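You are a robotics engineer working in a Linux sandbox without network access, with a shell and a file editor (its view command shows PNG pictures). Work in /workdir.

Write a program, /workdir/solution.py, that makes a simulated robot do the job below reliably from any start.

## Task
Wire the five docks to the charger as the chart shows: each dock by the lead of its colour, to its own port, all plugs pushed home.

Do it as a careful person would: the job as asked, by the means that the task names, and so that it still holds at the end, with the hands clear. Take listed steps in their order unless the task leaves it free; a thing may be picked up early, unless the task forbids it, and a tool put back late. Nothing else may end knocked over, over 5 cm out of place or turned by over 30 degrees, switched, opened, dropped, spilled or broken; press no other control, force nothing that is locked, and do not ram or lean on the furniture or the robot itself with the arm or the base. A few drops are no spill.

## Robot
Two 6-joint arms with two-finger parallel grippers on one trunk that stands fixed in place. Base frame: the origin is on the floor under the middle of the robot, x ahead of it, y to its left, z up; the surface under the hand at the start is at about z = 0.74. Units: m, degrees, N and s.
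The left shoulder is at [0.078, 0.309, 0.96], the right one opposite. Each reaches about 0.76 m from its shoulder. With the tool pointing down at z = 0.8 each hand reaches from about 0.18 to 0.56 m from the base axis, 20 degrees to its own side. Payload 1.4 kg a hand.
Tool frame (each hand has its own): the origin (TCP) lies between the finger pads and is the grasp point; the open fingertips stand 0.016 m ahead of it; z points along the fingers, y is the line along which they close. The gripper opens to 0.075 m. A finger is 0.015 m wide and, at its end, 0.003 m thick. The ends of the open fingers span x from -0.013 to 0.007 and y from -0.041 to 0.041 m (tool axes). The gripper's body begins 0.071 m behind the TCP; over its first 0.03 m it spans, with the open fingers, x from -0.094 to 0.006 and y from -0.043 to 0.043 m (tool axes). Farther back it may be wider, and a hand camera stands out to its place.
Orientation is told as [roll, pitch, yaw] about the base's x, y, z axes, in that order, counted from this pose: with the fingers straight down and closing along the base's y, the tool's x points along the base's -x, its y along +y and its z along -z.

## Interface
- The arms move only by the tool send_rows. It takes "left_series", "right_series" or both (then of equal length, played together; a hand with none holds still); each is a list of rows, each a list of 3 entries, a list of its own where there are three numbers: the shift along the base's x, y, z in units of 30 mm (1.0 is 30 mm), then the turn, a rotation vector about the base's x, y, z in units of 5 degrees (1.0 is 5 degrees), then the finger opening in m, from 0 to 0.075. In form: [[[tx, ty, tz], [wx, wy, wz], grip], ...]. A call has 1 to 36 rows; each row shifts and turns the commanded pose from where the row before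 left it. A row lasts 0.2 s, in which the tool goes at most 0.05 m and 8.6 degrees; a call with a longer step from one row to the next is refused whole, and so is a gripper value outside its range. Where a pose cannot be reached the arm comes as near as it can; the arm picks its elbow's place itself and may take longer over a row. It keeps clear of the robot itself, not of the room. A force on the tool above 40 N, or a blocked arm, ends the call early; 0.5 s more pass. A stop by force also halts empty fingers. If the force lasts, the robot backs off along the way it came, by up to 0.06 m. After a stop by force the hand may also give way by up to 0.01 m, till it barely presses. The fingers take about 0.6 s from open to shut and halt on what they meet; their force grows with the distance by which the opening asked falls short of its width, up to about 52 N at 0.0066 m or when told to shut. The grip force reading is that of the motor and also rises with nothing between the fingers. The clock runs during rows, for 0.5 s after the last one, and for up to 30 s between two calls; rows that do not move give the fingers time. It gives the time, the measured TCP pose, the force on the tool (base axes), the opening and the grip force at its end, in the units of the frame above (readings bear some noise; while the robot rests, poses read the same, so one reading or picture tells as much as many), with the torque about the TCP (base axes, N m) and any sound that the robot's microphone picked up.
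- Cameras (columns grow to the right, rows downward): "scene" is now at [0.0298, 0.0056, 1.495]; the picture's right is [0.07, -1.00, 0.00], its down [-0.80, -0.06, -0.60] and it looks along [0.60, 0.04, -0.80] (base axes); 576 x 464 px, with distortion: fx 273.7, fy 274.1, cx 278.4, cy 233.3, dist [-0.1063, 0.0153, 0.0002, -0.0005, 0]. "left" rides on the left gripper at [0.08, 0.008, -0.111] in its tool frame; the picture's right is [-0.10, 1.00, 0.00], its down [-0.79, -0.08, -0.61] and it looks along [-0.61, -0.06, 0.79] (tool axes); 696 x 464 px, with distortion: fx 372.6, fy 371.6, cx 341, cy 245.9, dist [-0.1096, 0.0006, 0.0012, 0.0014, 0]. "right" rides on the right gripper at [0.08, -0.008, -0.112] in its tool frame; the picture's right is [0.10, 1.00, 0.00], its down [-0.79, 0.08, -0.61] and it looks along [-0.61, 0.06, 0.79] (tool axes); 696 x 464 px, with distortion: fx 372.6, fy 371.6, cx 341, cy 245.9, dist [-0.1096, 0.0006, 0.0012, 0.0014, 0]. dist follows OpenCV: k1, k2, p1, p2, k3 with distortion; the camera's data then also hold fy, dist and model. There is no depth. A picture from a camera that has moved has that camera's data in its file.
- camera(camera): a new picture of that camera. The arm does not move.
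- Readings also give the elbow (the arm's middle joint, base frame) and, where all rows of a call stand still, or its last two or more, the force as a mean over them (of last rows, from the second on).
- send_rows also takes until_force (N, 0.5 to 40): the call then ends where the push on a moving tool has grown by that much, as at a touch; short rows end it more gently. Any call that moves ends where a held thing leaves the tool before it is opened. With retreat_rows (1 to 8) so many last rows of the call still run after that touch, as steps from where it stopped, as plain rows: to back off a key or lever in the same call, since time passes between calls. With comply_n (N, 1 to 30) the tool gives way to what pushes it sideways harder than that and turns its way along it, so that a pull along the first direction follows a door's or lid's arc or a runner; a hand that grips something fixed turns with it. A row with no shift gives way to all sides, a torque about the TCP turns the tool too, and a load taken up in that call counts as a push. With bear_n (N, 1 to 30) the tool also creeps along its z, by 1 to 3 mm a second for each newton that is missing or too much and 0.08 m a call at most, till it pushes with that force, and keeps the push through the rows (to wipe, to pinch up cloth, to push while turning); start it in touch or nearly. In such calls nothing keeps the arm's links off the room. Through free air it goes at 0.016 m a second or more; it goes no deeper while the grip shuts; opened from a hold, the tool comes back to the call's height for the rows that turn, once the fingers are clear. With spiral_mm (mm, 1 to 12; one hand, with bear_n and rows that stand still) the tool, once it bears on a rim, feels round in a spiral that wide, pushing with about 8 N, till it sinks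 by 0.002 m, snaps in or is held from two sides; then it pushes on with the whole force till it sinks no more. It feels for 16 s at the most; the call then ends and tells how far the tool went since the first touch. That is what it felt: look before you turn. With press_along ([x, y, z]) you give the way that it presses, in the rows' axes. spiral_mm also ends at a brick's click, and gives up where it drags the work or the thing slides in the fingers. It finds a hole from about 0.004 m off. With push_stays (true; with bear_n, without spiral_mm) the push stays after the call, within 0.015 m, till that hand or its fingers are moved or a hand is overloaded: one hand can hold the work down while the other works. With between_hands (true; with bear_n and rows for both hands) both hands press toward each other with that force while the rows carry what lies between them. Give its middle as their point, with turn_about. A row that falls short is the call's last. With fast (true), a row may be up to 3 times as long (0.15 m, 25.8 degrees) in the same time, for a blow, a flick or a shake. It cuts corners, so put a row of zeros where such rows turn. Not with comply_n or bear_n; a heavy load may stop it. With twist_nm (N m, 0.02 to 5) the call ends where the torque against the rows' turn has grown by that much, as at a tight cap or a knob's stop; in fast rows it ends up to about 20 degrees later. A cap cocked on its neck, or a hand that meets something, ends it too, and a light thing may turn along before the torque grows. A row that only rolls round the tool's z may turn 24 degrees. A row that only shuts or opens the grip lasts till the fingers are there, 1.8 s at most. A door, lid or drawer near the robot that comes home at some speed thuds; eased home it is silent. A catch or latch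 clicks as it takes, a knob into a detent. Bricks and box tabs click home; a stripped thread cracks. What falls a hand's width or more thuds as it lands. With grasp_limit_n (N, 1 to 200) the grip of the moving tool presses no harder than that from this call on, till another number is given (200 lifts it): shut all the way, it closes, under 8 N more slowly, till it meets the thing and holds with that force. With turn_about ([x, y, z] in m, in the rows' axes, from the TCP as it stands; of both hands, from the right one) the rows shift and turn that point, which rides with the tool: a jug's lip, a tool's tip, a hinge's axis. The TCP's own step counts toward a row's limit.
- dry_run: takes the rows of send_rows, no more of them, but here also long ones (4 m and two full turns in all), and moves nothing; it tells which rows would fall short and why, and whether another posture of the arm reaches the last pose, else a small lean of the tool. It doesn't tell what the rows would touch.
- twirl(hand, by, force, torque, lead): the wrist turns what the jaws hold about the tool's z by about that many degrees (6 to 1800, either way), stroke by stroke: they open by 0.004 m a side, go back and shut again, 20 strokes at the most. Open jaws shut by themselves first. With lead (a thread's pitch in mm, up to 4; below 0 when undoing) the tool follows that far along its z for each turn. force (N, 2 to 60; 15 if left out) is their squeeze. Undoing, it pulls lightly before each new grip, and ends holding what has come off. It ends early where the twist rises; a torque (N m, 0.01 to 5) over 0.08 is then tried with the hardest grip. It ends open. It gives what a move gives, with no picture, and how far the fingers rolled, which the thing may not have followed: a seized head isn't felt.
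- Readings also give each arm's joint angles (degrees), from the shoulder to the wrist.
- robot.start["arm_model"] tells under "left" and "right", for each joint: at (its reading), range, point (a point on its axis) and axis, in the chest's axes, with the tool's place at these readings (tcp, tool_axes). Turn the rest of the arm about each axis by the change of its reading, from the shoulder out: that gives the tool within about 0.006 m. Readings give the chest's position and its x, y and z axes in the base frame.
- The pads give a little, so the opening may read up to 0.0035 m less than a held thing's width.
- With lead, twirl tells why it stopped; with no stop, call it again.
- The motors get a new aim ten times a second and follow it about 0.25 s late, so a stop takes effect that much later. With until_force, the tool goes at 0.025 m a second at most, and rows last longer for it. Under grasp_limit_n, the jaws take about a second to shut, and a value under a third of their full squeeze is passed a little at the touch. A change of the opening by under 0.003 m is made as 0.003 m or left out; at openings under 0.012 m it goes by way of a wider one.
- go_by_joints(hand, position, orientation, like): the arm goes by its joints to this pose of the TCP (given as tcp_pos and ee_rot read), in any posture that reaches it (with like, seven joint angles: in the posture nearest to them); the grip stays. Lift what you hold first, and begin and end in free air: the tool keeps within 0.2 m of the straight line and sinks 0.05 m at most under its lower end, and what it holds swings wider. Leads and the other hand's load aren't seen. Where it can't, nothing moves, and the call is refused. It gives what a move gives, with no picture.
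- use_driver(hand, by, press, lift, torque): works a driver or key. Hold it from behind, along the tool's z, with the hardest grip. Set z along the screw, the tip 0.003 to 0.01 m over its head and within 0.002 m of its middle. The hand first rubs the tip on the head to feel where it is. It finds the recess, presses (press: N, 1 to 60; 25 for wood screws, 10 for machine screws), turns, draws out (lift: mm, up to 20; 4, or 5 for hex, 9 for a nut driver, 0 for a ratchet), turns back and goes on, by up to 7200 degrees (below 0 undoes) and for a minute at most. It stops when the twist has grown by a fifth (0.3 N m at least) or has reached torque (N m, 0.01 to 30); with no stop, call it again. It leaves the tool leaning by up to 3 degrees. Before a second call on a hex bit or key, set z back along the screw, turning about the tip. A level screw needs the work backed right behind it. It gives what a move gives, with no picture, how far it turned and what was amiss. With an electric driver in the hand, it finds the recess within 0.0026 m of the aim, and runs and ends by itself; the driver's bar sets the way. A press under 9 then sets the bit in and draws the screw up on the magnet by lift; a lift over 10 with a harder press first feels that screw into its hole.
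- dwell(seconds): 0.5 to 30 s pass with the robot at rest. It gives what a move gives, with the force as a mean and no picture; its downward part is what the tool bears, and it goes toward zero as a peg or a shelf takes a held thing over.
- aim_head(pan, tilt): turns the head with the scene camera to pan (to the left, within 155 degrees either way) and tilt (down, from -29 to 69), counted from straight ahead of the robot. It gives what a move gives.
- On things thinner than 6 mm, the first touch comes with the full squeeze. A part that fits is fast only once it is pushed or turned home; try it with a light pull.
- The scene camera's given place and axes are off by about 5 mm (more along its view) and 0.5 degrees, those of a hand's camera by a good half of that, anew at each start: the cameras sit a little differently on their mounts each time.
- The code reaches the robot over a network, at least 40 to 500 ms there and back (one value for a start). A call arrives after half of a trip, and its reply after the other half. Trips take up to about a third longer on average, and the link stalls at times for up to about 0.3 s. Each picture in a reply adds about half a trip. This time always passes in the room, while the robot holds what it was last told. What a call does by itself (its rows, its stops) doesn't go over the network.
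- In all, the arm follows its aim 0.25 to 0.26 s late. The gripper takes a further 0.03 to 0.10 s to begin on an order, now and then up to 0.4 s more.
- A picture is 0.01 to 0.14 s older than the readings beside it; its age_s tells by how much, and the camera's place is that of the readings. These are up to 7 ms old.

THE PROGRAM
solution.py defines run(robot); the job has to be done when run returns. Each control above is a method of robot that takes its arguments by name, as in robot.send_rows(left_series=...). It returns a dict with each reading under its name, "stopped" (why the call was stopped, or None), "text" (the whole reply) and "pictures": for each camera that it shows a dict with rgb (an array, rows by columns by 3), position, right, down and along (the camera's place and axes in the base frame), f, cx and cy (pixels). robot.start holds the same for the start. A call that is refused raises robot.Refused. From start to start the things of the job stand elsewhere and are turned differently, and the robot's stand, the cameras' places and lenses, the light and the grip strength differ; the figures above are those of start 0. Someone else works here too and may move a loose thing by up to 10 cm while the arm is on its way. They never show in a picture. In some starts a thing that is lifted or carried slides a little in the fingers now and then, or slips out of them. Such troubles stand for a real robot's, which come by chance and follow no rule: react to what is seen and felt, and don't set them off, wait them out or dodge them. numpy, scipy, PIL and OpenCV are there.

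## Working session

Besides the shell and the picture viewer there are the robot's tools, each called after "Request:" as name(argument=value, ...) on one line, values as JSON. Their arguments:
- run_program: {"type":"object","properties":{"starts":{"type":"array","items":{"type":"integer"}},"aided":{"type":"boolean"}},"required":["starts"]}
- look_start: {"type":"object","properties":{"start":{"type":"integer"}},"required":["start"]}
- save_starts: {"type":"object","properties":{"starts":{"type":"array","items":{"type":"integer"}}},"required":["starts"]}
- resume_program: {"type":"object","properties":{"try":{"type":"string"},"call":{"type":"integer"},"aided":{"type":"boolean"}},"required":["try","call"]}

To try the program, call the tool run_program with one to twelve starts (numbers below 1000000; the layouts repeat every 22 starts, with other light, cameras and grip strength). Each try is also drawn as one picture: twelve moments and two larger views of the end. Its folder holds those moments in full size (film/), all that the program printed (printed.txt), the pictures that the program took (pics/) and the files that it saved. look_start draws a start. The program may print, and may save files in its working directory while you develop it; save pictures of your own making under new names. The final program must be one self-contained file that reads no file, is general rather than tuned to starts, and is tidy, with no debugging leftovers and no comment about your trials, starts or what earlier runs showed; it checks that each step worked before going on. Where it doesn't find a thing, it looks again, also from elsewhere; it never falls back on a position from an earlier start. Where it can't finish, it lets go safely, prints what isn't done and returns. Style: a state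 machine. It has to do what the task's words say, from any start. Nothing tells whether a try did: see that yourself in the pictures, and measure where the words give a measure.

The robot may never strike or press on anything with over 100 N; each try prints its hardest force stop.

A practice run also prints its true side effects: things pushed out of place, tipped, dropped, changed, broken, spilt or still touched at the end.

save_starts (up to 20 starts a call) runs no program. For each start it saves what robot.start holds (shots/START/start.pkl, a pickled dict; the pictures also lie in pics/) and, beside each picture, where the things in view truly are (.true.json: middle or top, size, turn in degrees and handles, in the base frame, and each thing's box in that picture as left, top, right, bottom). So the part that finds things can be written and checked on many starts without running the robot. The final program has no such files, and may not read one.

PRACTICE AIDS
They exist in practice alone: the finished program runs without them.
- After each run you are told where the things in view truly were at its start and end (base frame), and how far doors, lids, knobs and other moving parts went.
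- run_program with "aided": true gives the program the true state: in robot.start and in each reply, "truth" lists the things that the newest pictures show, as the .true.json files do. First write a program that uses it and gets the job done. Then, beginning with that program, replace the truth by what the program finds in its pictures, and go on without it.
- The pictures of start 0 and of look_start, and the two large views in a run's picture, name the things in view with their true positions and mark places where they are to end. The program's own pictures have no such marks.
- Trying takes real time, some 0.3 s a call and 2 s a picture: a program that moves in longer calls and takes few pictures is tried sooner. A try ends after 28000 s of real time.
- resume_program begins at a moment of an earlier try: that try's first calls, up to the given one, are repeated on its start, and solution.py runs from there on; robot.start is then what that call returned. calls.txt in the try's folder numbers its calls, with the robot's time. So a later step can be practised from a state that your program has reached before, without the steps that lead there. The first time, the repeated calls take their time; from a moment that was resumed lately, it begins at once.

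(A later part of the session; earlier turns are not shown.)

```bash
cd /workdir && ls && cat build.sh && wc -l src/* && cat src/p1_core.py src/p2_arm.py
```

```text
__pycache__
build.sh
dev
pics
runs
shots
solution.py
src
start0
tmp
#!/bin/bash
cd /workdir
if [ "$1" = final ]; then cat src/p*.py > solution.py; else cat src/p*.py dev/dbg.py dev/hooks.py $1 > solution.py; fi
python3 -m py_compile solution.py
  152 src/p1_core.py
  237 src/p2_arm.py
  187 src/p3_head.py
  194 src/p4_hand.py
  279 src/p5_plug.py
  172 src/p6_plan.py
  567 src/p7_job.py
 1788 total
import itertools

import cv2
import numpy as np
from scipy import ndimage
from scipy.optimize import least_squares, linear_sum_assignment
from scipy.spatial.transform import Rotation

# ----------------------------------------------------------------------------
# Geometry. Lengths in metres, angles in radians, z up, x into the sockets.
# ----------------------------------------------------------------------------

DEG = np.pi / 180
EX, EY, EZ = np.eye(3)
TABLE = 0.74
SIDES = ("left", "right")


class Setback(Exception):
    """A step did not work; the state machine decides what to try next."""


def turn(axis, angle):
    """Rotation matrices about the x, y or z axis (0, 1, 2)."""
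    angle = np.asarray(angle, float)
    i, j = (axis + 1) % 3, (axis + 2) % 3
    m = np.zeros(angle.shape + (3, 3))
    m[..., axis, axis] = 1
    m[..., i, i] = m[..., j, j] = np.cos(angle)
    m[..., j, i] = np.sin(angle)
    m[..., i, j] = -m[..., j, i]
    return m


def tool_axes(yaw, pitch, roll=0.0):
    """Tool axes with the fingers pitched forward from straight down."""
    return turn(2, yaw) @ turn(0, roll) @ turn(1, np.pi - np.asarray(pitch))


def spin(vector):
    return Rotation.from_rotvec(vector).as_matrix()


def spin_between(new, old):
    return Rotation.from_matrix(new @ np.swapaxes(old, -1, -2)).as_rotvec()


def apply(axes, vector):
    return (axes @ np.asarray(vector, float)[..., None])[..., 0]


def wrap(angle):
    return (angle + np.pi) % (2 * np.pi) - np.pi


def length(vector):
    return np.linalg.norm(vector, axis=-1)


class Linkage:
    """Kinematics of one arm: a base turn, three parallel joints and a wrist."""

    def __init__(self, model, chest):
        used = [0, 1, 3, 4, 5, 6]
        points = np.array(model["point"])[used] + chest
        tcp = np.array(model["tcp"]) + chest
        self.start = tcp, Rotation.from_matrix(np.transpose(model["tool_axes"])).as_matrix()
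        fingers = self.start[1][:, 2]
        wrist = points[5] + fingers * ((points[4] - points[5]) @ fingers)
        self.base = np.r_[points[0, :2], points[1, 2]]
        chain = np.vstack([points[1:4], wrist]) - self.base
        self.shoulder = length(chain[0])
        self.links = length(np.diff(chain, axis=0))
        self.tool = (tcp - wrist) @ self.start[1]
        self.limits = np.tile([-np.pi, np.pi], (6, 1))
        q = self.inverse(*self.start)[0]
        sense = np.sign((self.forward(q)[3] * np.array(model["axis"])[used]).sum(1))
        room = (np.array(model["range"]) - np.array(model["at"])[:, None])[used] * DEG
        self.limits = np.sort(q[:, None] + sense[:, None] * room, 1)

    def forward(self, q):
        """TCP, tool axes, and the joints' points and axes."""
        slopes = np.cumsum(q[..., 1:4], -1)
        yaw = turn(2, q[..., 0])
        out, across = yaw[..., 0], yaw[..., 1]
        points = [self.base + 0 * out, self.base + self.shoulder * out]
        for k, link in enumerate(self.links):
            slope = slopes[..., k, None]
            points.append(points[-1] + link * (np.sin(slope) * out + np.cos(slope) * EZ))
        wrist = yaw @ turn(1, slopes[..., 2])
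        axes = wrist @ turn(0, q[..., 4] - np.pi / 2) @ turn(2, q[..., 5])
        hinges = [EZ + 0 * out, across, across, across, wrist[..., 0], axes[..., 2]]
        return (points[-1] + axes @ self.tool, axes,
                np.stack(points + points[-1:], -2), np.stack(hinges, -2))

    def inverse(self, tcp, axes):
        """Joint angles and their margin to the limits (below zero: out of reach)."""
        wrist = tcp - axes @ self.tool - self.base
        q1 = np.arctan2(wrist[..., 1], wrist[..., 0])
        m = turn(2, -q1) @ axes
        slope = np.arctan2(m[..., 0, 2], m[..., 2, 2]) % (2 * np.pi)
        upper, fore, hand = self.links
        r = length(wrist[..., :2]) - self.shoulder - hand * np.sin(slope)
        z = wrist[..., 2] - hand * np.cos(slope)
        cosine = (r * r + z * z - upper ** 2 - fore ** 2) / (2 * upper * fore)
        q3 = np.arccos(np.clip(cosine, -1, 1))
        q2 = np.arctan2(r, z) - np.arctan2(fore * np.sin(q3), upper + fore * np.cos(q3))
        q5 = np.pi / 2 - np.arcsin(np.clip(m[..., 1, 2], -1, 1))
        q6 = np.arctan2(m[..., 1, 0], m[..., 1, 1])
        q = np.stack(np.broadcast_arrays(q1, q2, q3, slope - q2 - q3, q5, q6), -1)
        margin = np.minimum(q - self.limits[:, 0], self.limits[:, 1] - q).min(-1)
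        return q, np.minimum(margin, q3 - 15 * DEG)

    def weight_torque(self, q):
        """Rough torque of the arm's own weight at each joint."""
        _, axes, points, hinges = self.forward(q)
        centres = np.concatenate([(points[..., 1:4, :] + points[..., 2:5, :]) / 2,
                                  points[..., 5:, :] + axes[..., None, :, 2] * 0.035,
                                  points[..., 5:, :] + axes[..., None, :, 2] * 0.095], -2)
        weights = -9.81 * np.array([1.5, 1.0, 0.45, 0.4, 0.7]) * np.triu(np.ones((6, 5)), -1)
        levers = weights @ centres - weights.sum(1)[:, None] * points
        return (np.cross(levers, EZ) * hinges).sum(-1)


class Friction:
    """Learns how far each soft joint trails its command, by direction and load."""

    PRIOR = DEG * np.array([[0, 0, .35, 0], [.3, -.05, .3, .105], [-.1, 0, .25, .11],
                            [.3, -.5, .45, .35], [0, -.7, .6, .35], [0, 0, .55, 0]])
    DOUBT = DEG * np.array([[.08, 0, .08, 0], [.3, .04, .15, .02], [.3, .05, .15, .02],
                            [.5, .5, .15, .15], [.15, .5, .12, .15], [.1, 0, .12, 0]])

    def __init__(self):
        self.terms = self.PRIOR.copy()
        self.doubt = np.array([np.diag(d ** 2) for d in self.DOUBT])

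    @staticmethod
    def features(load, way):
        return np.stack(np.broadcast_arrays(1.0, load, way, way * abs(load)), -1)

    def lag(self, load, way):
        return (self.features(load, way) * self.terms).sum(-1)

    def learn(self, load, way, lag, travel):
        drift = (0.03 * DEG) ** 2 * (1 + min(travel / (3 * DEG), 12))
        for j in np.nonzero(way)[0]:
            f = self.features(load[j], way[j])
            self.doubt[j] += np.diag([drift, 0, drift / 3, 0])
            spread = self.doubt[j] @ f
            gain = spread / (f @ spread + (0.1 * DEG) ** 2)
            self.terms[j] += gain * np.clip(lag[j] - f @ self.terms[j], -0.8 * DEG, 0.8 * DEG)
            self.doubt[j] -= np.outer(gain, spread)


class View:
    """One picture with its lens and the place it was taken from."""

    def __init__(self, picture):
        self.rgb = np.asarray(picture["rgb"])
        self.lens = np.array([[picture["f"], 0, picture["cx"]],
                              [0, picture.get("fy", picture["f"]), picture["cy"]], [0, 0, 1.0]])
        self.dist = np.array(picture.get("dist", np.zeros(5)), float)
        axes = np.transpose([picture["right"], picture["down"], picture["along"]])
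        self.told = np.array(picture["position"], float), Rotation.from_matrix(axes).as_matrix()
        self.origin, self.axes = self.told

    def pixels(self, local):
        """Pixels of points in camera axes; points well out of view land far outside."""
        depth = np.maximum(local[..., 2], 1e-4)
        x, y = local[..., 0] / depth, local[..., 1] / depth
        r = np.minimum(x * x + y * y, 2.5)
        k1, k2, p1, p2, k3 = self.dist
        gain = 1 + r * (k1 + r * (k2 + r * k3))
        x0, y0 = np.clip(x, -2, 2), np.clip(y, -2, 2)
        bent = np.stack([x * gain + 2 * p1 * x0 * y0 + p2 * (r + 2 * x0 * x0),
                         y * gain + 2 * p2 * x0 * y0 + p1 * (r + 2 * y0 * y0)], -1)
        return bent * np.diag(self.lens)[:2] + self.lens[:2, 2]

    def project(self, points):
        return self.pixels((points - self.origin) @ self.axes)

    def sees(self, points, border=0):
        uv = self.project(points)
        return ((uv >= border) & (uv <= np.array(self.rgb.shape[1::-1]) - 1 - border)).all(-1)

    def rays(self, uv):
        uv = np.asarray(uv, float)
        flat = cv2.undistortPointsIter(uv.reshape(-1, 1, 2), self.lens, self.dist, None, None,
                                       (cv2.TERM_CRITERIA_COUNT, 25, 0)).reshape(uv.shape)
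        return np.concatenate([flat, np.ones(uv.shape[:-1] + (1,))], -1) @ self.axes.T

    def on_plane(self, uv, axis, value):
        rays = self.rays(uv)
        return self.origin + rays * ((value - self.origin[axis]) / rays[..., axis])[..., None]

    def sample(self, image, points, smooth=cv2.INTER_LINEAR):
        """The image at a grid of points in space; zero where they are out of view."""
        uv = np.clip(self.project(points), -1e4, 1e4).astype(np.float32)
        return cv2.remap(image, uv[..., 0], uv[..., 1], smooth)


# ----------------------------------------------------------------------------
# One arm: where its hand truly is, and how to move it in spite of soft joints.
# ----------------------------------------------------------------------------

OPEN = 0.075
OFFSET, SHIFT, MOUNT_TURN, MOUNT_SHIFT, PLAY, SAG = (
    slice(0, 6), slice(6, 9), slice(9, 12), slice(12, 15), slice(15, 21), slice(21, 27))
MODEL_PRIOR = np.r_[np.zeros(15), DEG * np.array([.22, .06, .03, 0, .1, 0]),
                    0, .0015, .002, .006, .002, 0]
MODEL_DOUBT = np.r_[DEG * np.array([1, 1.5, 1.5, 4, 4, 4]), [.03] * 3, [.5 * DEG] * 3, [.003] * 3,
                    DEG * np.array([.08, .05, .04, .04, .08, .04]),
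                    1e-5, .0007, .001, .002, .002, 1e-5]
SOFTNESS = np.array([.0135, .014, .015, .107, .105, .1])    # radians per newton metre
PLAY_WIDTH = 0.2 * DEG


class Arm:
    def __init__(self, robot, side):
        self.robot, self.side = robot, side
        chest = np.array([0, 0, round(robot.start["chest position"][2], 3)])
        self.linkage = Linkage(robot.start["arm_model"][side], chest)
        self.friction = Friction()
        self.model = MODEL_PRIOR.copy()
        tcp, axes = self.linkage.start
        origin, camera = View(robot.start["pictures"][side]).told
        self.mount = (origin - tcp) @ axes, axes.T @ camera
        self.q = self.command = self.linkage.inverse(tcp, axes)[0]
        self.slack = np.zeros(6)
        self.grip = OPEN
        self.reply = robot.start
        self.heard = []
        self.adrift = False

    # -- the calibrated model

    def true_pose(self, q, slack, model=None, load=None):
        model = self.model if model is None else model
        load = self.linkage.weight_torque(q) if load is None else load
        tcp, axes, _, _ = self.linkage.forward(
            q + model[OFFSET] - model[PLAY] * slack + model[SAG] * load)
        return tcp + model[SHIFT], axes

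    def camera_in_tool(self, model=None):
        model = self.model if model is None else model
        return self.mount[0] + model[MOUNT_SHIFT], spin(model[MOUNT_TURN]) @ self.mount[1]

    def camera_pose(self, tcp, axes, model=None):
        origin, camera = self.camera_in_tool(model)
        return tcp + axes @ origin, axes @ camera

    def joints_for(self, tcp, axes):
        """Motor angles (play left aside) for a true pose, and their margin."""
        q, margin = self.linkage.inverse(tcp - self.model[SHIFT], axes)
        motors = q - self.model[OFFSET] - self.model[SAG] * self.linkage.weight_torque(q)
        limits = self.linkage.limits
        return motors, np.minimum(margin, np.minimum(motors - limits[:, 0], limits[:, 1] - motors).min(-1))

    @property
    def pose(self):
        return self.true_pose(self.q, self.slack)

    @property
    def width(self):
        return self.reply[self.side + "_width"]

    def look(self):
        view = View(self.robot.camera(camera=self.side)["pictures"][self.side])
        axes = view.told[1] @ self.mount[1].T
        self.note(self.linkage.inverse(view.told[0] - axes @ self.mount[0], axes)[0])
        view.arm, view.q, view.slack, view.width = self, self.q, self.slack, self.width
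        return self.place(view)

    def place(self, view):
        view.tool = self.true_pose(view.q, view.slack)
        view.origin, view.axes = self.camera_pose(*view.tool)
        return view

    # -- moving

    def note(self, q):
        self.slack = np.clip(self.slack + (q - self.q) / PLAY_WIDTH, -1, 1)
        self.q = q

    def read(self, reply):
        self.reply = reply
        axes = Rotation.from_euler("xyz", reply[self.side + "_ee_rot"], degrees=True).as_matrix()
        self.note(self.linkage.inverse(np.array(reply[self.side + "_tcp_pos"]), axes @ turn(1, np.pi))[0])

    def send(self, commands, hold):
        """Plays joint commands as rows; returns why the robot stopped, or None."""
        commands = np.vstack([self.command, commands])
        tcp, axes, _, _ = self.linkage.forward(commands)
        rows = []
        for k in range(1, len(commands)):
            shift, twist = tcp[k] - tcp[k - 1], spin_between(axes[k], axes[k - 1]) / DEG
            n = int(max(length(shift) / 0.049, length(twist) / 8.5)) + 1
            rows += [[(shift / 0.03 / n).tolist(), (twist / 5 / n).tolist(), self.grip]] * n
        rows += [[[0, 0, 0], [0, 0, 0], self.grip]] * hold
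        self.command = commands[-1]
        for part in np.array_split(np.arange(len(rows)), (len(rows) + 35) // 36):
            reply = self.robot.send_rows(**{self.side + "_series": [rows[k] for k in part]})
            self.adrift |= bool(reply["stopped"]) or "out of reach" in reply["text"]
            if reply.get("heard"):
                self.heard.append(str(reply["heard"]))
            if reply["stopped"]:
                break
        return reply

    def follow(self, tcp, axes, force=None, hold=2, free=True):
        """Follows true poses, one a row, leading each joint by its friction.

        force: one push per row (newtons, base axes) and the point where it acts.
        """
        links, margin = self.joints_for(tcp, axes)
        if margin.min() < 0.5 * DEG:
            raise Setback("a pose is out of reach")
        loads = self.linkage.weight_torque(links)
        play = self.model[PLAY]
        start = self.q
        target, link = self.q.copy(), self.q - play * self.slack
        middle = self.friction.lag(loads[0], 0)
        lead = np.clip((self.command - self.q - middle) / (self.friction.lag(loads[0], 1) - middle), -.6, .6)
        way, turned, commands = np.zeros(6), self.q.copy(), []
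        for wanted, load in zip(links, loads):
            moves = abs(wanted - link) > np.where(np.sign(wanted - link) == way, 0, 0.08 * DEG)
            new_way = np.where(moves, np.sign(wanted - link), way)
            turned = np.where(new_way != way, target, turned)
            link = np.where(moves, wanted, link)
            target = np.where(moves, wanted + play * new_way, target)
            way = new_way
            commands.append(target + self.friction.lag(load, np.where(way != 0, way, lead * 0.5)))
        commands = np.array(commands)
        if force is not None:
            pushes, point = force
            _, _, points, hinges = self.linkage.forward(links)
            levers = np.cross(hinges, point - self.model[SHIFT] - points)
            commands += apply(levers, pushes) * SOFTNESS
        reply = self.send(commands, hold)
        self.note(turned)
        self.read(reply)
        if reply["stopped"]:
            self.command = self.q.copy()
        elif free and force is None and hold >= 2 and not self.adrift:
            settled = (self.q - turned) * way > 0.7 * DEG
            self.friction.learn(loads[-1], way * settled, self.command - self.q, length(self.q - start))
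        return reply["stopped"]

    def settle(self):
        """In free air after a stop: makes the robot's command known again."""
        if self.adrift:
            reply, q = self.reply, self.q
            self.read(self.robot.go_by_joints(
                hand=self.side, position=list(reply[self.side + "_tcp_pos"]),
                orientation=list(reply[self.side + "_ee_rot"]), like=list(reply[self.side + "_joint angles"])))
            self.command, self.adrift = q, False

    @staticmethod
    def sweep(poses, step, twist, ease=True):
        """Rows through a list of poses, slowing down at the end."""
        legs = [(a, b[0] - a[0], spin_between(b[1], a[1])) for a, b in zip(poses, poses[1:])]
        spans = np.array([max(length(d) / step, length(w) / twist, 1e-6) for _, d, w in legs])
        total = spans.sum()
        tail = [gap for gap in (0.85, 0.3, 0.08) if gap < total * 0.8] if ease else []
        run = total - (tail[0] if tail else 0)
        marks = np.r_[np.linspace(0, run, int(np.ceil(run)) + 1)[1:], total - np.array(tail[1:] + [0] * bool(tail))]
        tcp, axes = [], []
        for mark in marks:
            k = min(np.searchsorted(np.cumsum(spans), mark - 1e-9), len(legs) - 1)
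            (p, a), d, w = legs[k]
            part = (mark - spans[:k].sum()) / spans[k]
            tcp.append(p + d * part)
            axes.append(spin(w * part) @ a)
        return np.array(tcp), np.array(axes)

    def move(self, *poses, step=0.03, twist=6.5 * DEG, hold=2, free=True):
        self.travel(*self.sweep([self.pose, *poses], step, twist), hold=hold, free=free)

    def travel(self, tcp, axes, **options):
        stop = self.follow(tcp, axes, **options)
        if stop:
            raise Setback(f"the {self.side} arm stopped: {stop}")

    def set_grip(self, opening, rows=3):
        self.grip = float(np.clip(opening, 0, OPEN))
        reply = self.send(np.empty((0, 6)), rows)
        self.read(reply)
        if reply["stopped"]:
            self.command = self.q.copy()
```

```bash
cd /workdir && cat src/p7_job.py | head -420
```

```text
# ----------------------------------------------------------------------------
# The job as a state machine: each state does one step, checks it and names the next.
#
# Cords that hook each other pull plugs out, so the work goes in this order: the dock
# plugs of the leads that lie the right way round; then the leads that lie the wrong
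# way round are drawn out lengthwise to their docks' side; then the charger plugs of
# the former; last the latter, one whole lead at a time.
# ----------------------------------------------------------------------------

HEAD_POSES = [(0, 54), (18, 50), (-18, 50), (8, 44), (-8, 58)]
SURVEY_POSES = [(0, 28, 0, 0.24), (24, 36, -13, 0.21), (-24, 36, 13, 0.21), (0, 42, 0, 0.19)]
LOOK_POSES = [(0, 0, 0, 0.2), (0, 12, 0, 0.2), (0, -12, 0, 0.2), (30, 0, 0, 0.2), (-30, 0, 0, 0.2),
              (0, 24, 0, 0.21), (0, 12, 0, 0.26), (0, 28, 0, 0.28), (0, 0, 0, 0.33), (0, 12, 0, 0.4)]
STROKES = [(18, 3), (21, 4), (24, 4)]           # newtons of push, degrees of rocking
AIM_HEIGHTS = [0.0008, 0.0008, 0.0023, -0.0007, 0.0038]
MOST_TRIES = 14


class End:
    """One end of a lead and the socket it belongs in."""

    def __init__(self, lead, kind, socket, name):
        self.lead, self.kind, self.socket, self.name = lead, kind, socket, name
        self.other = self.plug = None
        self.seated = self.doubted = self.waiting = self.crossed = self.towed = False
        self.tries = self.fumbles = 0

    @property
    def home(self):
        return Plug(self.socket.point - EX * BODY / 2, 0, WIDTH[self.kind])

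    @property
    def place(self):
        return self.home.centre if self.seated or self.plug is None else self.plug.centre

    @property
    def span(self):
        """From this end's socket to the other's."""
        return self.other.socket.point - self.socket.point

    @property
    def needs_tow(self):
        return self.crossed and not (self.socket.in_dock or self.towed or self.other.seated)

    def rank(self):
        if self.needs_tow:
            step = 1, length(self.span)
        elif self.crossed:
            step = 3, -length(self.span), not self.socket.in_dock
        elif self.socket.in_dock:
            step = 0, -length(self.span)
        else:
            step = 2 if self.other.seated else 4, -self.place[1] * np.sign(self.span[1])
        return step[0] > 2, self.waiting and step[0] < 3, *step


class Wiring:
    def __init__(self, robot):
        self.robot = robot
        self.arms = [Arm(robot, side) for side in SIDES]
        self.fixtures, self.ends = [], []
        self.end = self.grip = self.hold = self.head_pose = None
        self.looks = self.setbacks = 0
        self.inspected = False

    def run(self):
        state = self.find_layout
        while state:
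            try:
                state = state()
            except (Setback, self.robot.Refused) as trouble:
                print(f"{state.__name__}: {trouble}")
                self.setbacks += 1
                state = self.recover if self.setbacks < 50 else self.finish

    # -- helpers

    def fixed(self):
        return self.fixtures + [box(end.socket.point, [-0.04, -0.009, -0.006], [0, 0.009, 0.006])
                                for end in self.ends if end.seated]

    def obstacles(self, arm):
        return self.fixed() + [box(other.pose[0], [-0.14, -0.09, -0.02], [0.11, 0.09, 0.3])
                               for other in self.arms if other is not arm]

    def go(self, arm, pose):
        anchor = self.end.other.place if self.hold is not None and self.end.other.seated else None
        arm.travel(*route(arm, pose, self.obstacles(arm), anchor))
        arm.settle()

    def park(self, but=None):
        for arm in self.arms:
            place = np.array([0.22, 0.5 * np.sign(arm.linkage.base[1]), 1.0])
            if arm is not but and length(arm.pose[0] - place) > 0.02:
                self.go(arm, (place, tool_axes(0, 0)))

    def nearest_first(self, point):
        return sorted(self.arms, key=lambda arm: abs(arm.linkage.base[1] - point[1]))

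    def head_view(self, number):
        pan, tilt = pose = HEAD_POSES[number % len(HEAD_POSES)]
        if pose != self.head_pose:
            self.robot.aim_head(pan=pan, tilt=tilt)
            self.head_pose = pose
        return View(self.robot.camera(camera="scene")["pictures"]["scene"])

    def views_of(self, point, arms, poses, most):
        """Hand views of a point, from the first few poses of each arm that have room."""
        for arm in arms:
            origin, camera = arm.camera_in_tool()
            left = most
            for yaw, pitch, roll, distance in poses:
                axes = tool_axes(yaw * DEG, pitch * DEG, roll * DEG)
                tcp = point - axes @ (origin + distance * camera @ [0, -np.sin(17 * DEG), np.cos(17 * DEG)])
                if left and room(arm, tcp, axes, arm.grip, self.fixed()) > 0.026:
                    left -= 1
                    self.park(but=arm)
                    self.go(arm, (tcp, axes))
                    yield arm.look()

    def socket_shift(self, view, socket):
        """How far a socket shows from where the arm's model has it."""
        near = [other for other in self.survey.sockets
                if other.in_dock == socket.in_dock and length(other.point - socket.point) < 0.04]
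        shift, score = face_shift(view, near, self.eyes[view.arm].masks(view).max(-1).astype(np.float32))
        if score < 0.3:
            raise Setback("the socket does not show")
        return shift

    # -- states: finding things

    def find_layout(self):
        self.park()
        self.looks += 1
        head = self.head_view(self.looks - 1)
        charger, docks, self.white = find_fixtures(head)
        self.fixtures = fixture_boxes(charger, docks)
        self.survey = Survey(self.arms, head, charger, docks)
        return self.measure_sockets

    def measure_sockets(self):
        survey, views = self.survey, {arm: [] for arm in self.arms}
        for arm in self.arms:
            docks = sorted(survey.docks, key=lambda dock: abs(dock.point[1] - arm.linkage.base[1]))
            docks = [dock for dock in docks if dock is docks[0] or dock.point[1] * arm.linkage.base[1] > 0]
            for target in docks + [survey.ports[COUNT // 2]]:
                group = [target] if target.in_dock else survey.ports
                for yaw, pitch, roll, distance in SURVEY_POSES:
                    poses = [(yaw * share, pitch - lower, roll, distance)
                             for share in (1, 0.6, 0.3) for lower in (0, 8, 16, 24)]
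                    for view in self.views_of(target.point, [arm], poses, 1):
                        reach = 0.015 if not target.in_dock else 0.025 if len(views[arm]) > 1 else 0.042
                        if survey.sight(arm, view, group, reach):
                            views[arm].append(view)
                            survey.fit()
                            survey.sight(arm, view, [s for s in survey.docks if s not in group], 0.008)
            if len(views[arm]) < 4:
                raise Setback(f"the {arm.side} hand sees too few sockets")
            survey.find_fingertips(arm, views[arm])
        self.park()
        survey.fit()
        if min(len(socket.sightings) for socket in survey.sockets) < 2:
            raise Setback("a socket was not found")
        for socket in survey.sockets:
            socket.learn_face()
        feet = np.array([socket.point for socket in survey.sockets]) - EZ * (SOCKET_HEIGHT - TABLE)
        self.fixtures = fixture_boxes(feet[COUNT + COUNT // 2], feet[:COUNT])
        self.planner, self.survey_views = Planner(self.arms, self.fixtures), views
        return self.read_chart

    def read_chart(self):
        survey, names, numbers, tints = self.survey, [], [], []
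        for number in range(len(HEAD_POSES)):
            head = self.head_view(number)
            rows = next(filter(None, (chart_rows(board, self.white) for board in chart_boards(head, self.white))), None)
            if rows is None:
                continue
            tints.append([row[0] for row in rows])
            names.append(likeness([row[1] for row in rows], [dock.label for dock in survey.docks], (110, 16)))
            numbers.append(likeness([row[2] for row in rows], [port.label for port in survey.ports], (16, 22)))
            (docks, sure_name), (ports, sure_number) = best_match(np.mean(names, 0)), best_match(np.mean(numbers, 0))
            if min(sure_name, sure_number) > 0.18 / len(names):
                break
        else:
            raise Setback("the chart cannot be read")
        colours = np.mean(tints, 0)
        self.eyes = {"head": Eye(self.white, table_tint(survey.head)[0], colours)}
        for arm, views in self.survey_views.items():
            faces = [view.sample(view.rgb, face_grid(dock.point - EZ * 0.008, 0.02, 0.008, 0))
                     for dock in survey.docks for owner, view, _ in dock.sightings if owner is arm]
            self.eyes[arm] = Eye(np.median(tint(faces), (0, 1, 2)), table_tint(*views)[0], colours)
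        for lead, (dock, port) in enumerate(zip(docks, ports)):
            name = colour_name(colours[lead])
            print(f"chart: the {name} lead joins dock {dock + 1} and port {port + 1}, from the left")
            flat = End(lead, "flat", survey.ports[port], f"the {name} lead's charger plug")
            small = End(lead, "small", survey.docks[dock], f"the {name} lead's dock plug")
            flat.other, small.other = small, flat
            self.ends += [flat, small]
        self.looks = 0
        return self.choose

    def follow_lead(self, flat, small):
        """Tells from the head's view which of a lead's loose plugs now lies where."""
        def cost(plugs):
            moved = sum(0.4 if new is None else 0 if end.plug is None else min(length(new.centre - end.place), 0.35)
                        for end, new in zip(loose, plugs))
            both = len(plugs) == 2 and None not in plugs
            return moved + 0.05 * sum(map(seen.index, plugs)) + (0.1 * (plugs[0].width < plugs[1].width) if both else 0)

        loose = [end for end in (flat, small) if not end.seated]
        seen, cord = self.table.plugs[flat.lead] + [None, None], self.table.cord(flat.lead)
        plugs = min(itertools.permutations(seen, len(loose)), key=cost)
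        for end, plug in sorted(zip(loose, plugs), key=lambda pair: pair[1] is None):
            if plug is None and len(cord) and (end.plug is None or length(cord - end.place).min() > 0.04):
                plug = Plug(cord[length(cord - end.other.place).argmax()], 0, WIDTH[end.kind])
            end.plug = plug or end.plug
        if len(loose) == 2 and flat.plug and small.plug:
            flat.crossed = small.crossed = (small.place - flat.place) @ flat.span < 0

    def choose(self):
        """Looks the table over and picks the plug to deal with next."""
        self.park()
        for arm in self.arms:
            if any("pop" in sound for sound in arm.heard):
                for end in self.ends:
                    end.doubted = end.seated
            arm.heard.clear()
        if any(end.doubted for end in self.ends):
            return self.inspect
        self.table = Tabletop(self.survey.place_head(self.head_view(self.looks)), self.eyes["head"], self.fixed())
        for flat, small in zip(self.ends[::2], self.ends[1::2]):
            self.follow_lead(flat, small)
        return self.take_next

    def take_next(self):
        ends = [end for end in self.ends if not end.seated and end.tries < MOST_TRIES]
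        if ends:
            self.end, self.inspected = min(ends, key=End.rank), False
            return self.locate
        if self.inspected:
            return self.finish
        for end in self.ends:
            end.doubted = end.seated
        self.inspected = True
        return self.inspect

    def spot(self, view, near, reach):
        """Notes the loose plugs of the lead at hand that a view shows; tells if the wanted one is there."""
        end, eye = self.end, self.eyes[view.arm]
        plugs = [plug for plug in plugs_in_view(view, eye.cover(view, end.lead), near, reach)
                 if not end.other.seated or length(plug.centre - end.other.place) > 0.05]
        for plug in sorted(plugs, key=lambda plug: length(plug.centre - end.place)):
            if plug.kind == end.kind or end.other.seated:
                end.plug, self.around = plug, Surroundings(view, eye.masks(view), end.lead, plug)
                return True
        if plugs and length(plugs[0].centre - end.place) < length(plugs[0].centre - end.other.place):
            end.plug, end.other.plug = end.other.plug, plugs[0]
        return False

    def locate(self):
        """Finds the plug exactly, from above."""
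        end = self.end
        end.tries += 1
        end.fumbles += 1
        guess = end.plug
        if guess is not None:
            pushers = self.planner.pushers(end.home)
            arms = [grip.arm for grip in self.planner.open_grips(guess, self.fixed())
                    if grip.can_push and grip.arm in pushers and not end.needs_tow][:1]
            arms += [arm for arm in self.nearest_first(guess.centre) if arm not in arms]
            for view in self.views_of(guess.centre, arms, LOOK_POSES, 2):
                if self.spot(view, guess.centre, 0.12):
                    return self.plan
                if end.plug is not guess:
                    return self.choose
        return self.search

    def search(self):
        """Looks along the table for a plug that is not where it was thought to be."""
        end = self.end
        self.looks += 1
        if end.fumbles % 2:
            middle = np.mean([socket.point for socket in self.survey.sockets], 0) * [1, 1, 0] - EX * 0.1 + EZ * LYING
            for near in middle + np.outer(np.linspace(-0.5, 0.5, 6), EY):
                for view in self.views_of(near, self.nearest_first(near)[:1], LOOK_POSES[-3:], 1):
                    if self.spot(view, near, 0.19):
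                        return self.locate if end.tries < MOST_TRIES else self.choose
        return self.tug

    # -- states: taking a plug

    def stage_cost(self):
        """For each stage and heading, how badly it suits the plug at hand."""
        end, other = self.end, self.end.other
        moves, from_other = STAGES - end.place, STAGES - other.place
        cost = self.table.hazard(STAGES, end.lead) + 20 * (length(from_other) - LEASH + 0.03).clip(0) * other.seated
        if end.needs_tow:
            lane = sum(ahead.crossed and ahead.socket.in_dock and length(ahead.span) > length(end.span) + 1e-6
                       for ahead in self.ends)
            cost += 4 * abs(STAGES[..., 0] - other.socket.point[0] + 0.09 + 0.055 * lane)
            cost += 2 * abs(STAGES[..., 1] - end.socket.point[1] - 0.5 * np.sign(end.span[1]))
        else:
            cost += length(moves) + 0.5 * (-moves @ end.plug.axes[:, 0]).clip(0) + 0.5 * length(STAGES - end.home.centre)
        bend = abs(wrap(HEADINGS - np.arctan2(from_other[..., 1:2], from_other[..., :1])))
        return cost[..., None] + 1.5 * (1 - self.planner.readiness(end.home)) + 0.05 * bend

    def plan(self):
        """Takes the plug straight home if a grip allows, else first to a better place."""
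        end, around = self.end, self.around
        grips = self.planner.open_grips(end.plug, self.fixed())
        if (around.covered or around.pinned or not grips) and not end.waiting and end.rank()[2] < 3:
            end.waiting, end.tries, end.fumbles = True, end.tries - 1, end.fumbles - 1
            return self.take_next
        if around.covered or not grips or end.fumbles > 2:
            return self.tug
        steep = [grip for grip in grips if grip.steep]
        direct = [grip for grip in grips if grip.can_push and grip.arm in self.planner.pushers(end.home)]
        if direct and not end.needs_tow and not (steep and (around.flanked or end.fumbles > 1)):
            self.grip, self.stage = direct[0], None
        else:
            self.grip, self.stage = self.planner.cheapest(steep or grips, end.plug, self.stage_cost(), self.fixed())
        return self.grasp

    def grasp(self):
        end, grip, arm = self.end, self.grip, self.grip.arm
        self.park(but=arm)
        arm.grip = WIDTH[end.kind] + 0.012
        tcp, axes = grip.pose(end.plug.centre, end.plug.yaw)
        self.go(arm, (tcp + EZ * HOVER, axes))
        arm.move((tcp + EZ * 0.025, axes), step=0.015)
        view = arm.look()
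        plug, error = fit_plug(view, self.eyes[arm].cover(view, end.lead), end.plug,
                               [0.0003, 0.005, 0.002, 3 * DEG, 0.001], glare=not grip.steep)
        if error > 0.3:
            raise Setback(f"{end.name} does not lie where it was seen")
        tcp, axes = grip.pose(plug.centre, plug.yaw)
        arm.move((tcp + EZ * 0.015, axes), (tcp, axes), step=0.008, free=False)
        arm.set_grip(0, 4)
        if not 0.009 < arm.width < WIDTH[end.kind] + 0.001 or (arm.width < WIDTH[end.kind] - 0.003 and not self.stage):
            raise Setback(f"the fingers closed to {arm.width} m on {end.name}")
        end.plug, plug.width = plug, WIDTH[end.kind]
        self.hold = Hold(plug, arm.pose)
        arm.move((arm.pose[0] + EZ * 0.04, axes), step=0.015, free=False)
        self.moved()
        return self.set_aside if self.stage else self.carry

    def moved(self):
        """After a lead has been moved, what lay in the way may be free."""
        self.end.fumbles = 0
        for end in self.ends:
            end.waiting = False

    def put_down(self, arm, tcp, axes):
        self.go(arm, (tcp + EZ * 0.04, axes))
        arm.move((tcp + EZ * 0.001, axes), step=0.012, free=False)
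        self.hold = None
        arm.set_grip(arm.width + 0.016)
        arm.move((tcp + EZ * HOVER, axes), step=0.02)

    def set_aside(self):
        end = self.end
        self.put_down(self.grip.arm, *self.grip.pose(self.stage.centre, self.stage.yaw))
        end.plug = self.stage
        if end.needs_tow or end.tries >= MOST_TRIES:
            end.towed = True
            return self.choose
        return self.locate

    def tug(self):
        """Draws a plug that cannot be seen or taken into the open, by its cord."""
        end, cord = self.end, self.table.cord(self.end.lead)
        grips = [grip for grip in self.planner.grips if grip.pitch == 0]
        cost = self.table.hazard(cord, end.lead) + abs(length(cord - end.place) - 0.08)
        cost += 10 * (0.12 - length(cord - end.other.place)).clip(0) + 10 * (0.05 - gap(cord[:, None], 0, self.fixed())).clip(0)
        if not len(cord):
            raise Setback(f"neither {end.name} nor its cord shows")
        near = cord[cost.argmin()]
        for view in self.views_of(near, self.nearest_first(near), LOOK_POSES, 1):
            point, direction = cord_in_view(view, self.eyes[view.arm].masks(view), end.lead, near)
            break
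        else:
            raise Setback(f"no hand can look at the cord of {end.name}")
        direction *= np.sign(direction @ (end.place - point))
        piece = Plug(point - EZ * 0.002, np.arctan2(direction[1], direction[0]), 0.004)
        to_plug, moves = end.place - STAGES, STAGES - point
        cost = (self.table.hazard(STAGES, end.lead) / 2 + length(moves)
                + 5 * (length(end.place - point) + 0.08 - length(to_plug)).clip(0)
                + 3 * (0.1 - gap(STAGES[..., None, :], 0, self.fixed())).clip(0)
                + 20 * (length(STAGES - end.other.place) - max(length(point - end.other.place), 0.25)).clip(0) * end.other.seated)
        cost = cost[..., None] + 0.1 * abs(wrap(HEADINGS - np.arctan2(to_plug[..., 1:2], to_plug[..., :1])))
        grips = [grip for grip in grips if grip.room(piece.centre, piece.yaw, self.fixed()) > 0.004]
        grip, stage = self.planner.cheapest(grips, piece, cost, self.fixed())
        arm = grip.arm
        self.park(but=arm)
        arm.grip = 0.022
        tcp, axes = grip.pose(piece.centre - EZ * 0.001, piece.yaw)
        self.go(arm, (tcp + EZ * HOVER, axes))
        arm.move((tcp + EZ * 0.015, axes), (tcp, axes), step=0.01, free=False)
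        arm.set_grip(0, 4)
        if not 0.001 < arm.width < 0.006:
            raise Setback(f"the fingers closed to {arm.width} m on the cord of {end.name}")
        arm.move((tcp + EZ * 0.04, axes), step=0.015, free=False)
        self.put_down(arm, *grip.pose(stage.centre, stage.yaw))
        self.moved()
        return self.choose

    # -- states: plugging in

    def see_hold(self):
        """Looks how the plug sits in the hand; gives the view."""
        arm = self.grip.arm
        view = arm.look()
        if arm.width < 0.008 or self.hold.refit(view, self.eyes[arm], self.end.lead) > 0.35:
            raise Setback(f"{self.end.name} is not in the hand as it should be")
        return view

    def facing(self, tip):
        """The tool's pose that holds the plug straight with its tip at a point."""
```

```bash
cd /workdir && sed -n 420,570p src/p7_job.py
```

```text
        """The tool's pose that holds the plug straight with its tip at a point."""
        axes = tool_axes(0, np.clip(self.hold.pitch, *PITCH_RANGE))
        return tip - self.hold.plug((np.zeros(3), axes)).tip, axes

    def back_off(self, tcp, axes, most):
        """How far, up to some most, the hand has room to draw back from a pose."""
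        backs = np.arange(most, 0.005, -0.003)
        clear = room(self.grip.arm, tcp - np.outer(backs[:-1], EX), axes, 0.02, self.fixtures) > 0
        return backs[np.argmax(np.r_[clear, True])]

    def carry(self):
        end, arm = self.end, self.grip.arm
        self.rounds = 0
        tcp, axes = self.facing(end.socket.point)
        goal = tcp - EX * self.back_off(tcp, axes, 0.03) + EZ * 0.008
        if end.crossed and end.other.seated:
            high = (goal + end.other.place) / 2 * [1, 1, 0] - EX * 0.11 + EZ * (TABLE + 0.22)
            if room(arm, high, axes, 0.02, self.obstacles(arm)) > 0.02:
                self.go(arm, (high, axes))
        self.go(arm, (goal, axes))
        if length(arm.pose[0] - goal) > 0.025:
            raise Setback(f"{end.name} is held back by its cord")
        self.see_hold()
        return self.align

    def miss(self):
        """How far the plug's tip is from the socket across its face, as the hand's camera sees it."""
        socket, view = self.end.socket, self.see_hold()
        tip = view.on_plane(view.project(self.hold.plug(view.tool).tip), 0, socket.point[0])
        return tip - socket.point - self.socket_shift(view, socket) - EZ * AIM_HEIGHTS[self.rounds]

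    def align(self):
        """Taps the socket's face with the plug's tip till it lands in the socket's mouth."""
        arm, point = self.grip.arm, self.end.socket.point
        if not self.rounds:
            self.aim = self.facing(point)
        tcp, axes = self.aim
        back = self.back_off(tcp, axes, 0.02)
        for tap in range(10):
            arm.move((tcp - EX * back, axes), step=0.012, free=False)
            arm.travel(np.linspace(tcp - EX * back * 0.8, tcp + EX * 0.002, 6), np.array([axes] * 6),
                       force=(np.outer([0, 0, 0, 0, 1, 2.5], EX), point), hold=3)
            miss = self.miss()
            if abs(self.hold.pitch - np.clip(self.hold.pitch, *PITCH_RANGE)) > 3 * DEG and tap:
                raise Setback(f"{self.end.name} sits askew in the hand")
            if abs(miss).max() < 0.001 + 0.00005 * tap:
                self.aim = tcp, axes
                return self.push
            if not tap and not self.rounds:
                short = np.clip(arm.pose[0][0] - tcp[0], -0.005, 0.005)
                miss -= short * (EX + EZ * 0.7 * (short > 0))
            tcp = tcp - miss * (1 if abs(miss).max() > 0.003 else 0.7)
            if abs(self.hold.plug((tcp, axes)).tilt) > 3 * DEG:
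                tcp, axes = self.facing(self.hold.plug((tcp, axes)).tip)
            if length(tcp - self.facing(point)[0]) > 0.025:
                break
        raise Setback(f"{self.end.name} does not come to its socket")

    def push(self):
        """Pushes in strokes of growing force till the plug snaps home."""
        arm, point = self.grip.arm, self.end.socket.point
        tcp, axes = self.aim
        mouth = self.hold.plug(arm.pose).tip[0]
        for force, rocking in STROKES:
            heard = len(arm.heard)
            pushes = np.r_[np.linspace(0.25, 1, 8), np.ones(6), 0.7, 0.4, 0.1, 0] * force
            rocks = turn(1, np.r_[np.zeros(7), np.sin(np.arange(1, 7) * np.pi / 3), np.zeros(5)] * rocking * DEG)
            arm.follow(point + rocks @ (tcp - point) + EX * 0.006, rocks @ axes, (np.outer(pushes, EX), point), hold=0)
            if any("snap" in sound for sound in arm.heard[heard:]):
                return self.release
            if abs(self.miss()).max() > 0.002 and self.hold.plug(arm.pose).tip[0] < mouth + 0.003:
                break
        self.rounds += 1
        if self.rounds < len(AIM_HEIGHTS):
            return self.align
        raise Setback(f"{self.end.name} does not snap home")

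    def release(self):
        arm = self.grip.arm
        tcp, axes = arm.pose
        arm.follow(tcp[None], axes[None], hold=2, free=False)
        self.hold, self.end.seated, self.end.plug = None, True, None
        arm.set_grip(arm.width + 0.012)
        arm.move((tcp + [-0.01, 0, 0.045], axes), step=0.02, free=False)
        arm.settle()
        print(f"{self.end.name} is home")
        return self.choose

    # -- states: checks, trouble and the end

    def is_home(self, view, end):
        guess = end.home
        guess.centre += self.socket_shift(view, end.socket)
        plug, error = fit_plug(view, self.eyes[view.arm].cover(view, end.lead), guess, [0.003, 0.001, 0, 0, 0], glare=True)
        return error < 0.35 and plug.centre[0] > guess.centre[0] - 0.004

    def inspect(self):
        """Looks at each seated plug that may have been pulled out."""
        for end in sorted(self.ends, key=lambda end: end.socket.point[1]):
            if end.doubted:
                end.doubted = end.seated = False
                for view in self.views_of(end.home.centre, self.nearest_first(end.home.centre), LOOK_POSES[5:], 2):
                    end.seated = self.is_home(view, end)
                    for near in self.ends:
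                        if near.doubted and length(near.home.centre - end.home.centre) < 0.1:
                            near.doubted = not self.is_home(view, near)
                    if end.seated:
                        break
                else:
                    print(f"{end.name} has come out")
        return self.choose

    def let_go(self):
        """Sets down what a hand holds, opens the fingers and lifts the hands off the table."""
        if self.hold is not None and self.grip.arm.width > 0.004:
            arm = self.grip.arm
            try:
                tcp, axes = arm.pose
                if tcp[2] > TABLE + 0.022:
                    arm.move((tcp - EX * self.back_off(tcp, axes, 0.03), axes), step=0.012, free=False)
                    arm.settle()
                    self.put_down(arm, *self.grip.pose(self.end.plug.centre, self.end.plug.yaw))
            except (Setback, self.robot.Refused) as trouble:
                print(f"setting down: {trouble}")
        self.hold = None
        for arm in self.arms:
            if arm.grip < 0.005:
                arm.set_grip(arm.width + 0.016)
            if arm.pose[0][2] < TABLE + HOVER:
                arm.move((arm.pose[0] + EZ * 0.045, arm.pose[1]), step=0.015, free=False)
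            arm.settle()

    def recover(self):
        self.let_go()
        return self.choose if self.ends else self.find_layout

    def finish(self):
        try:
            self.let_go()
            self.park()
        except (Setback, self.robot.Refused) as trouble:
            print(f"finish: {trouble}")
        left = [end.name for end in self.ends if not end.seated] if self.ends else ["all the wiring"]
        print("not done: " + ", ".join(left) if left else "all five docks are wired")


def run(robot):
    Wiring(robot).run()
```

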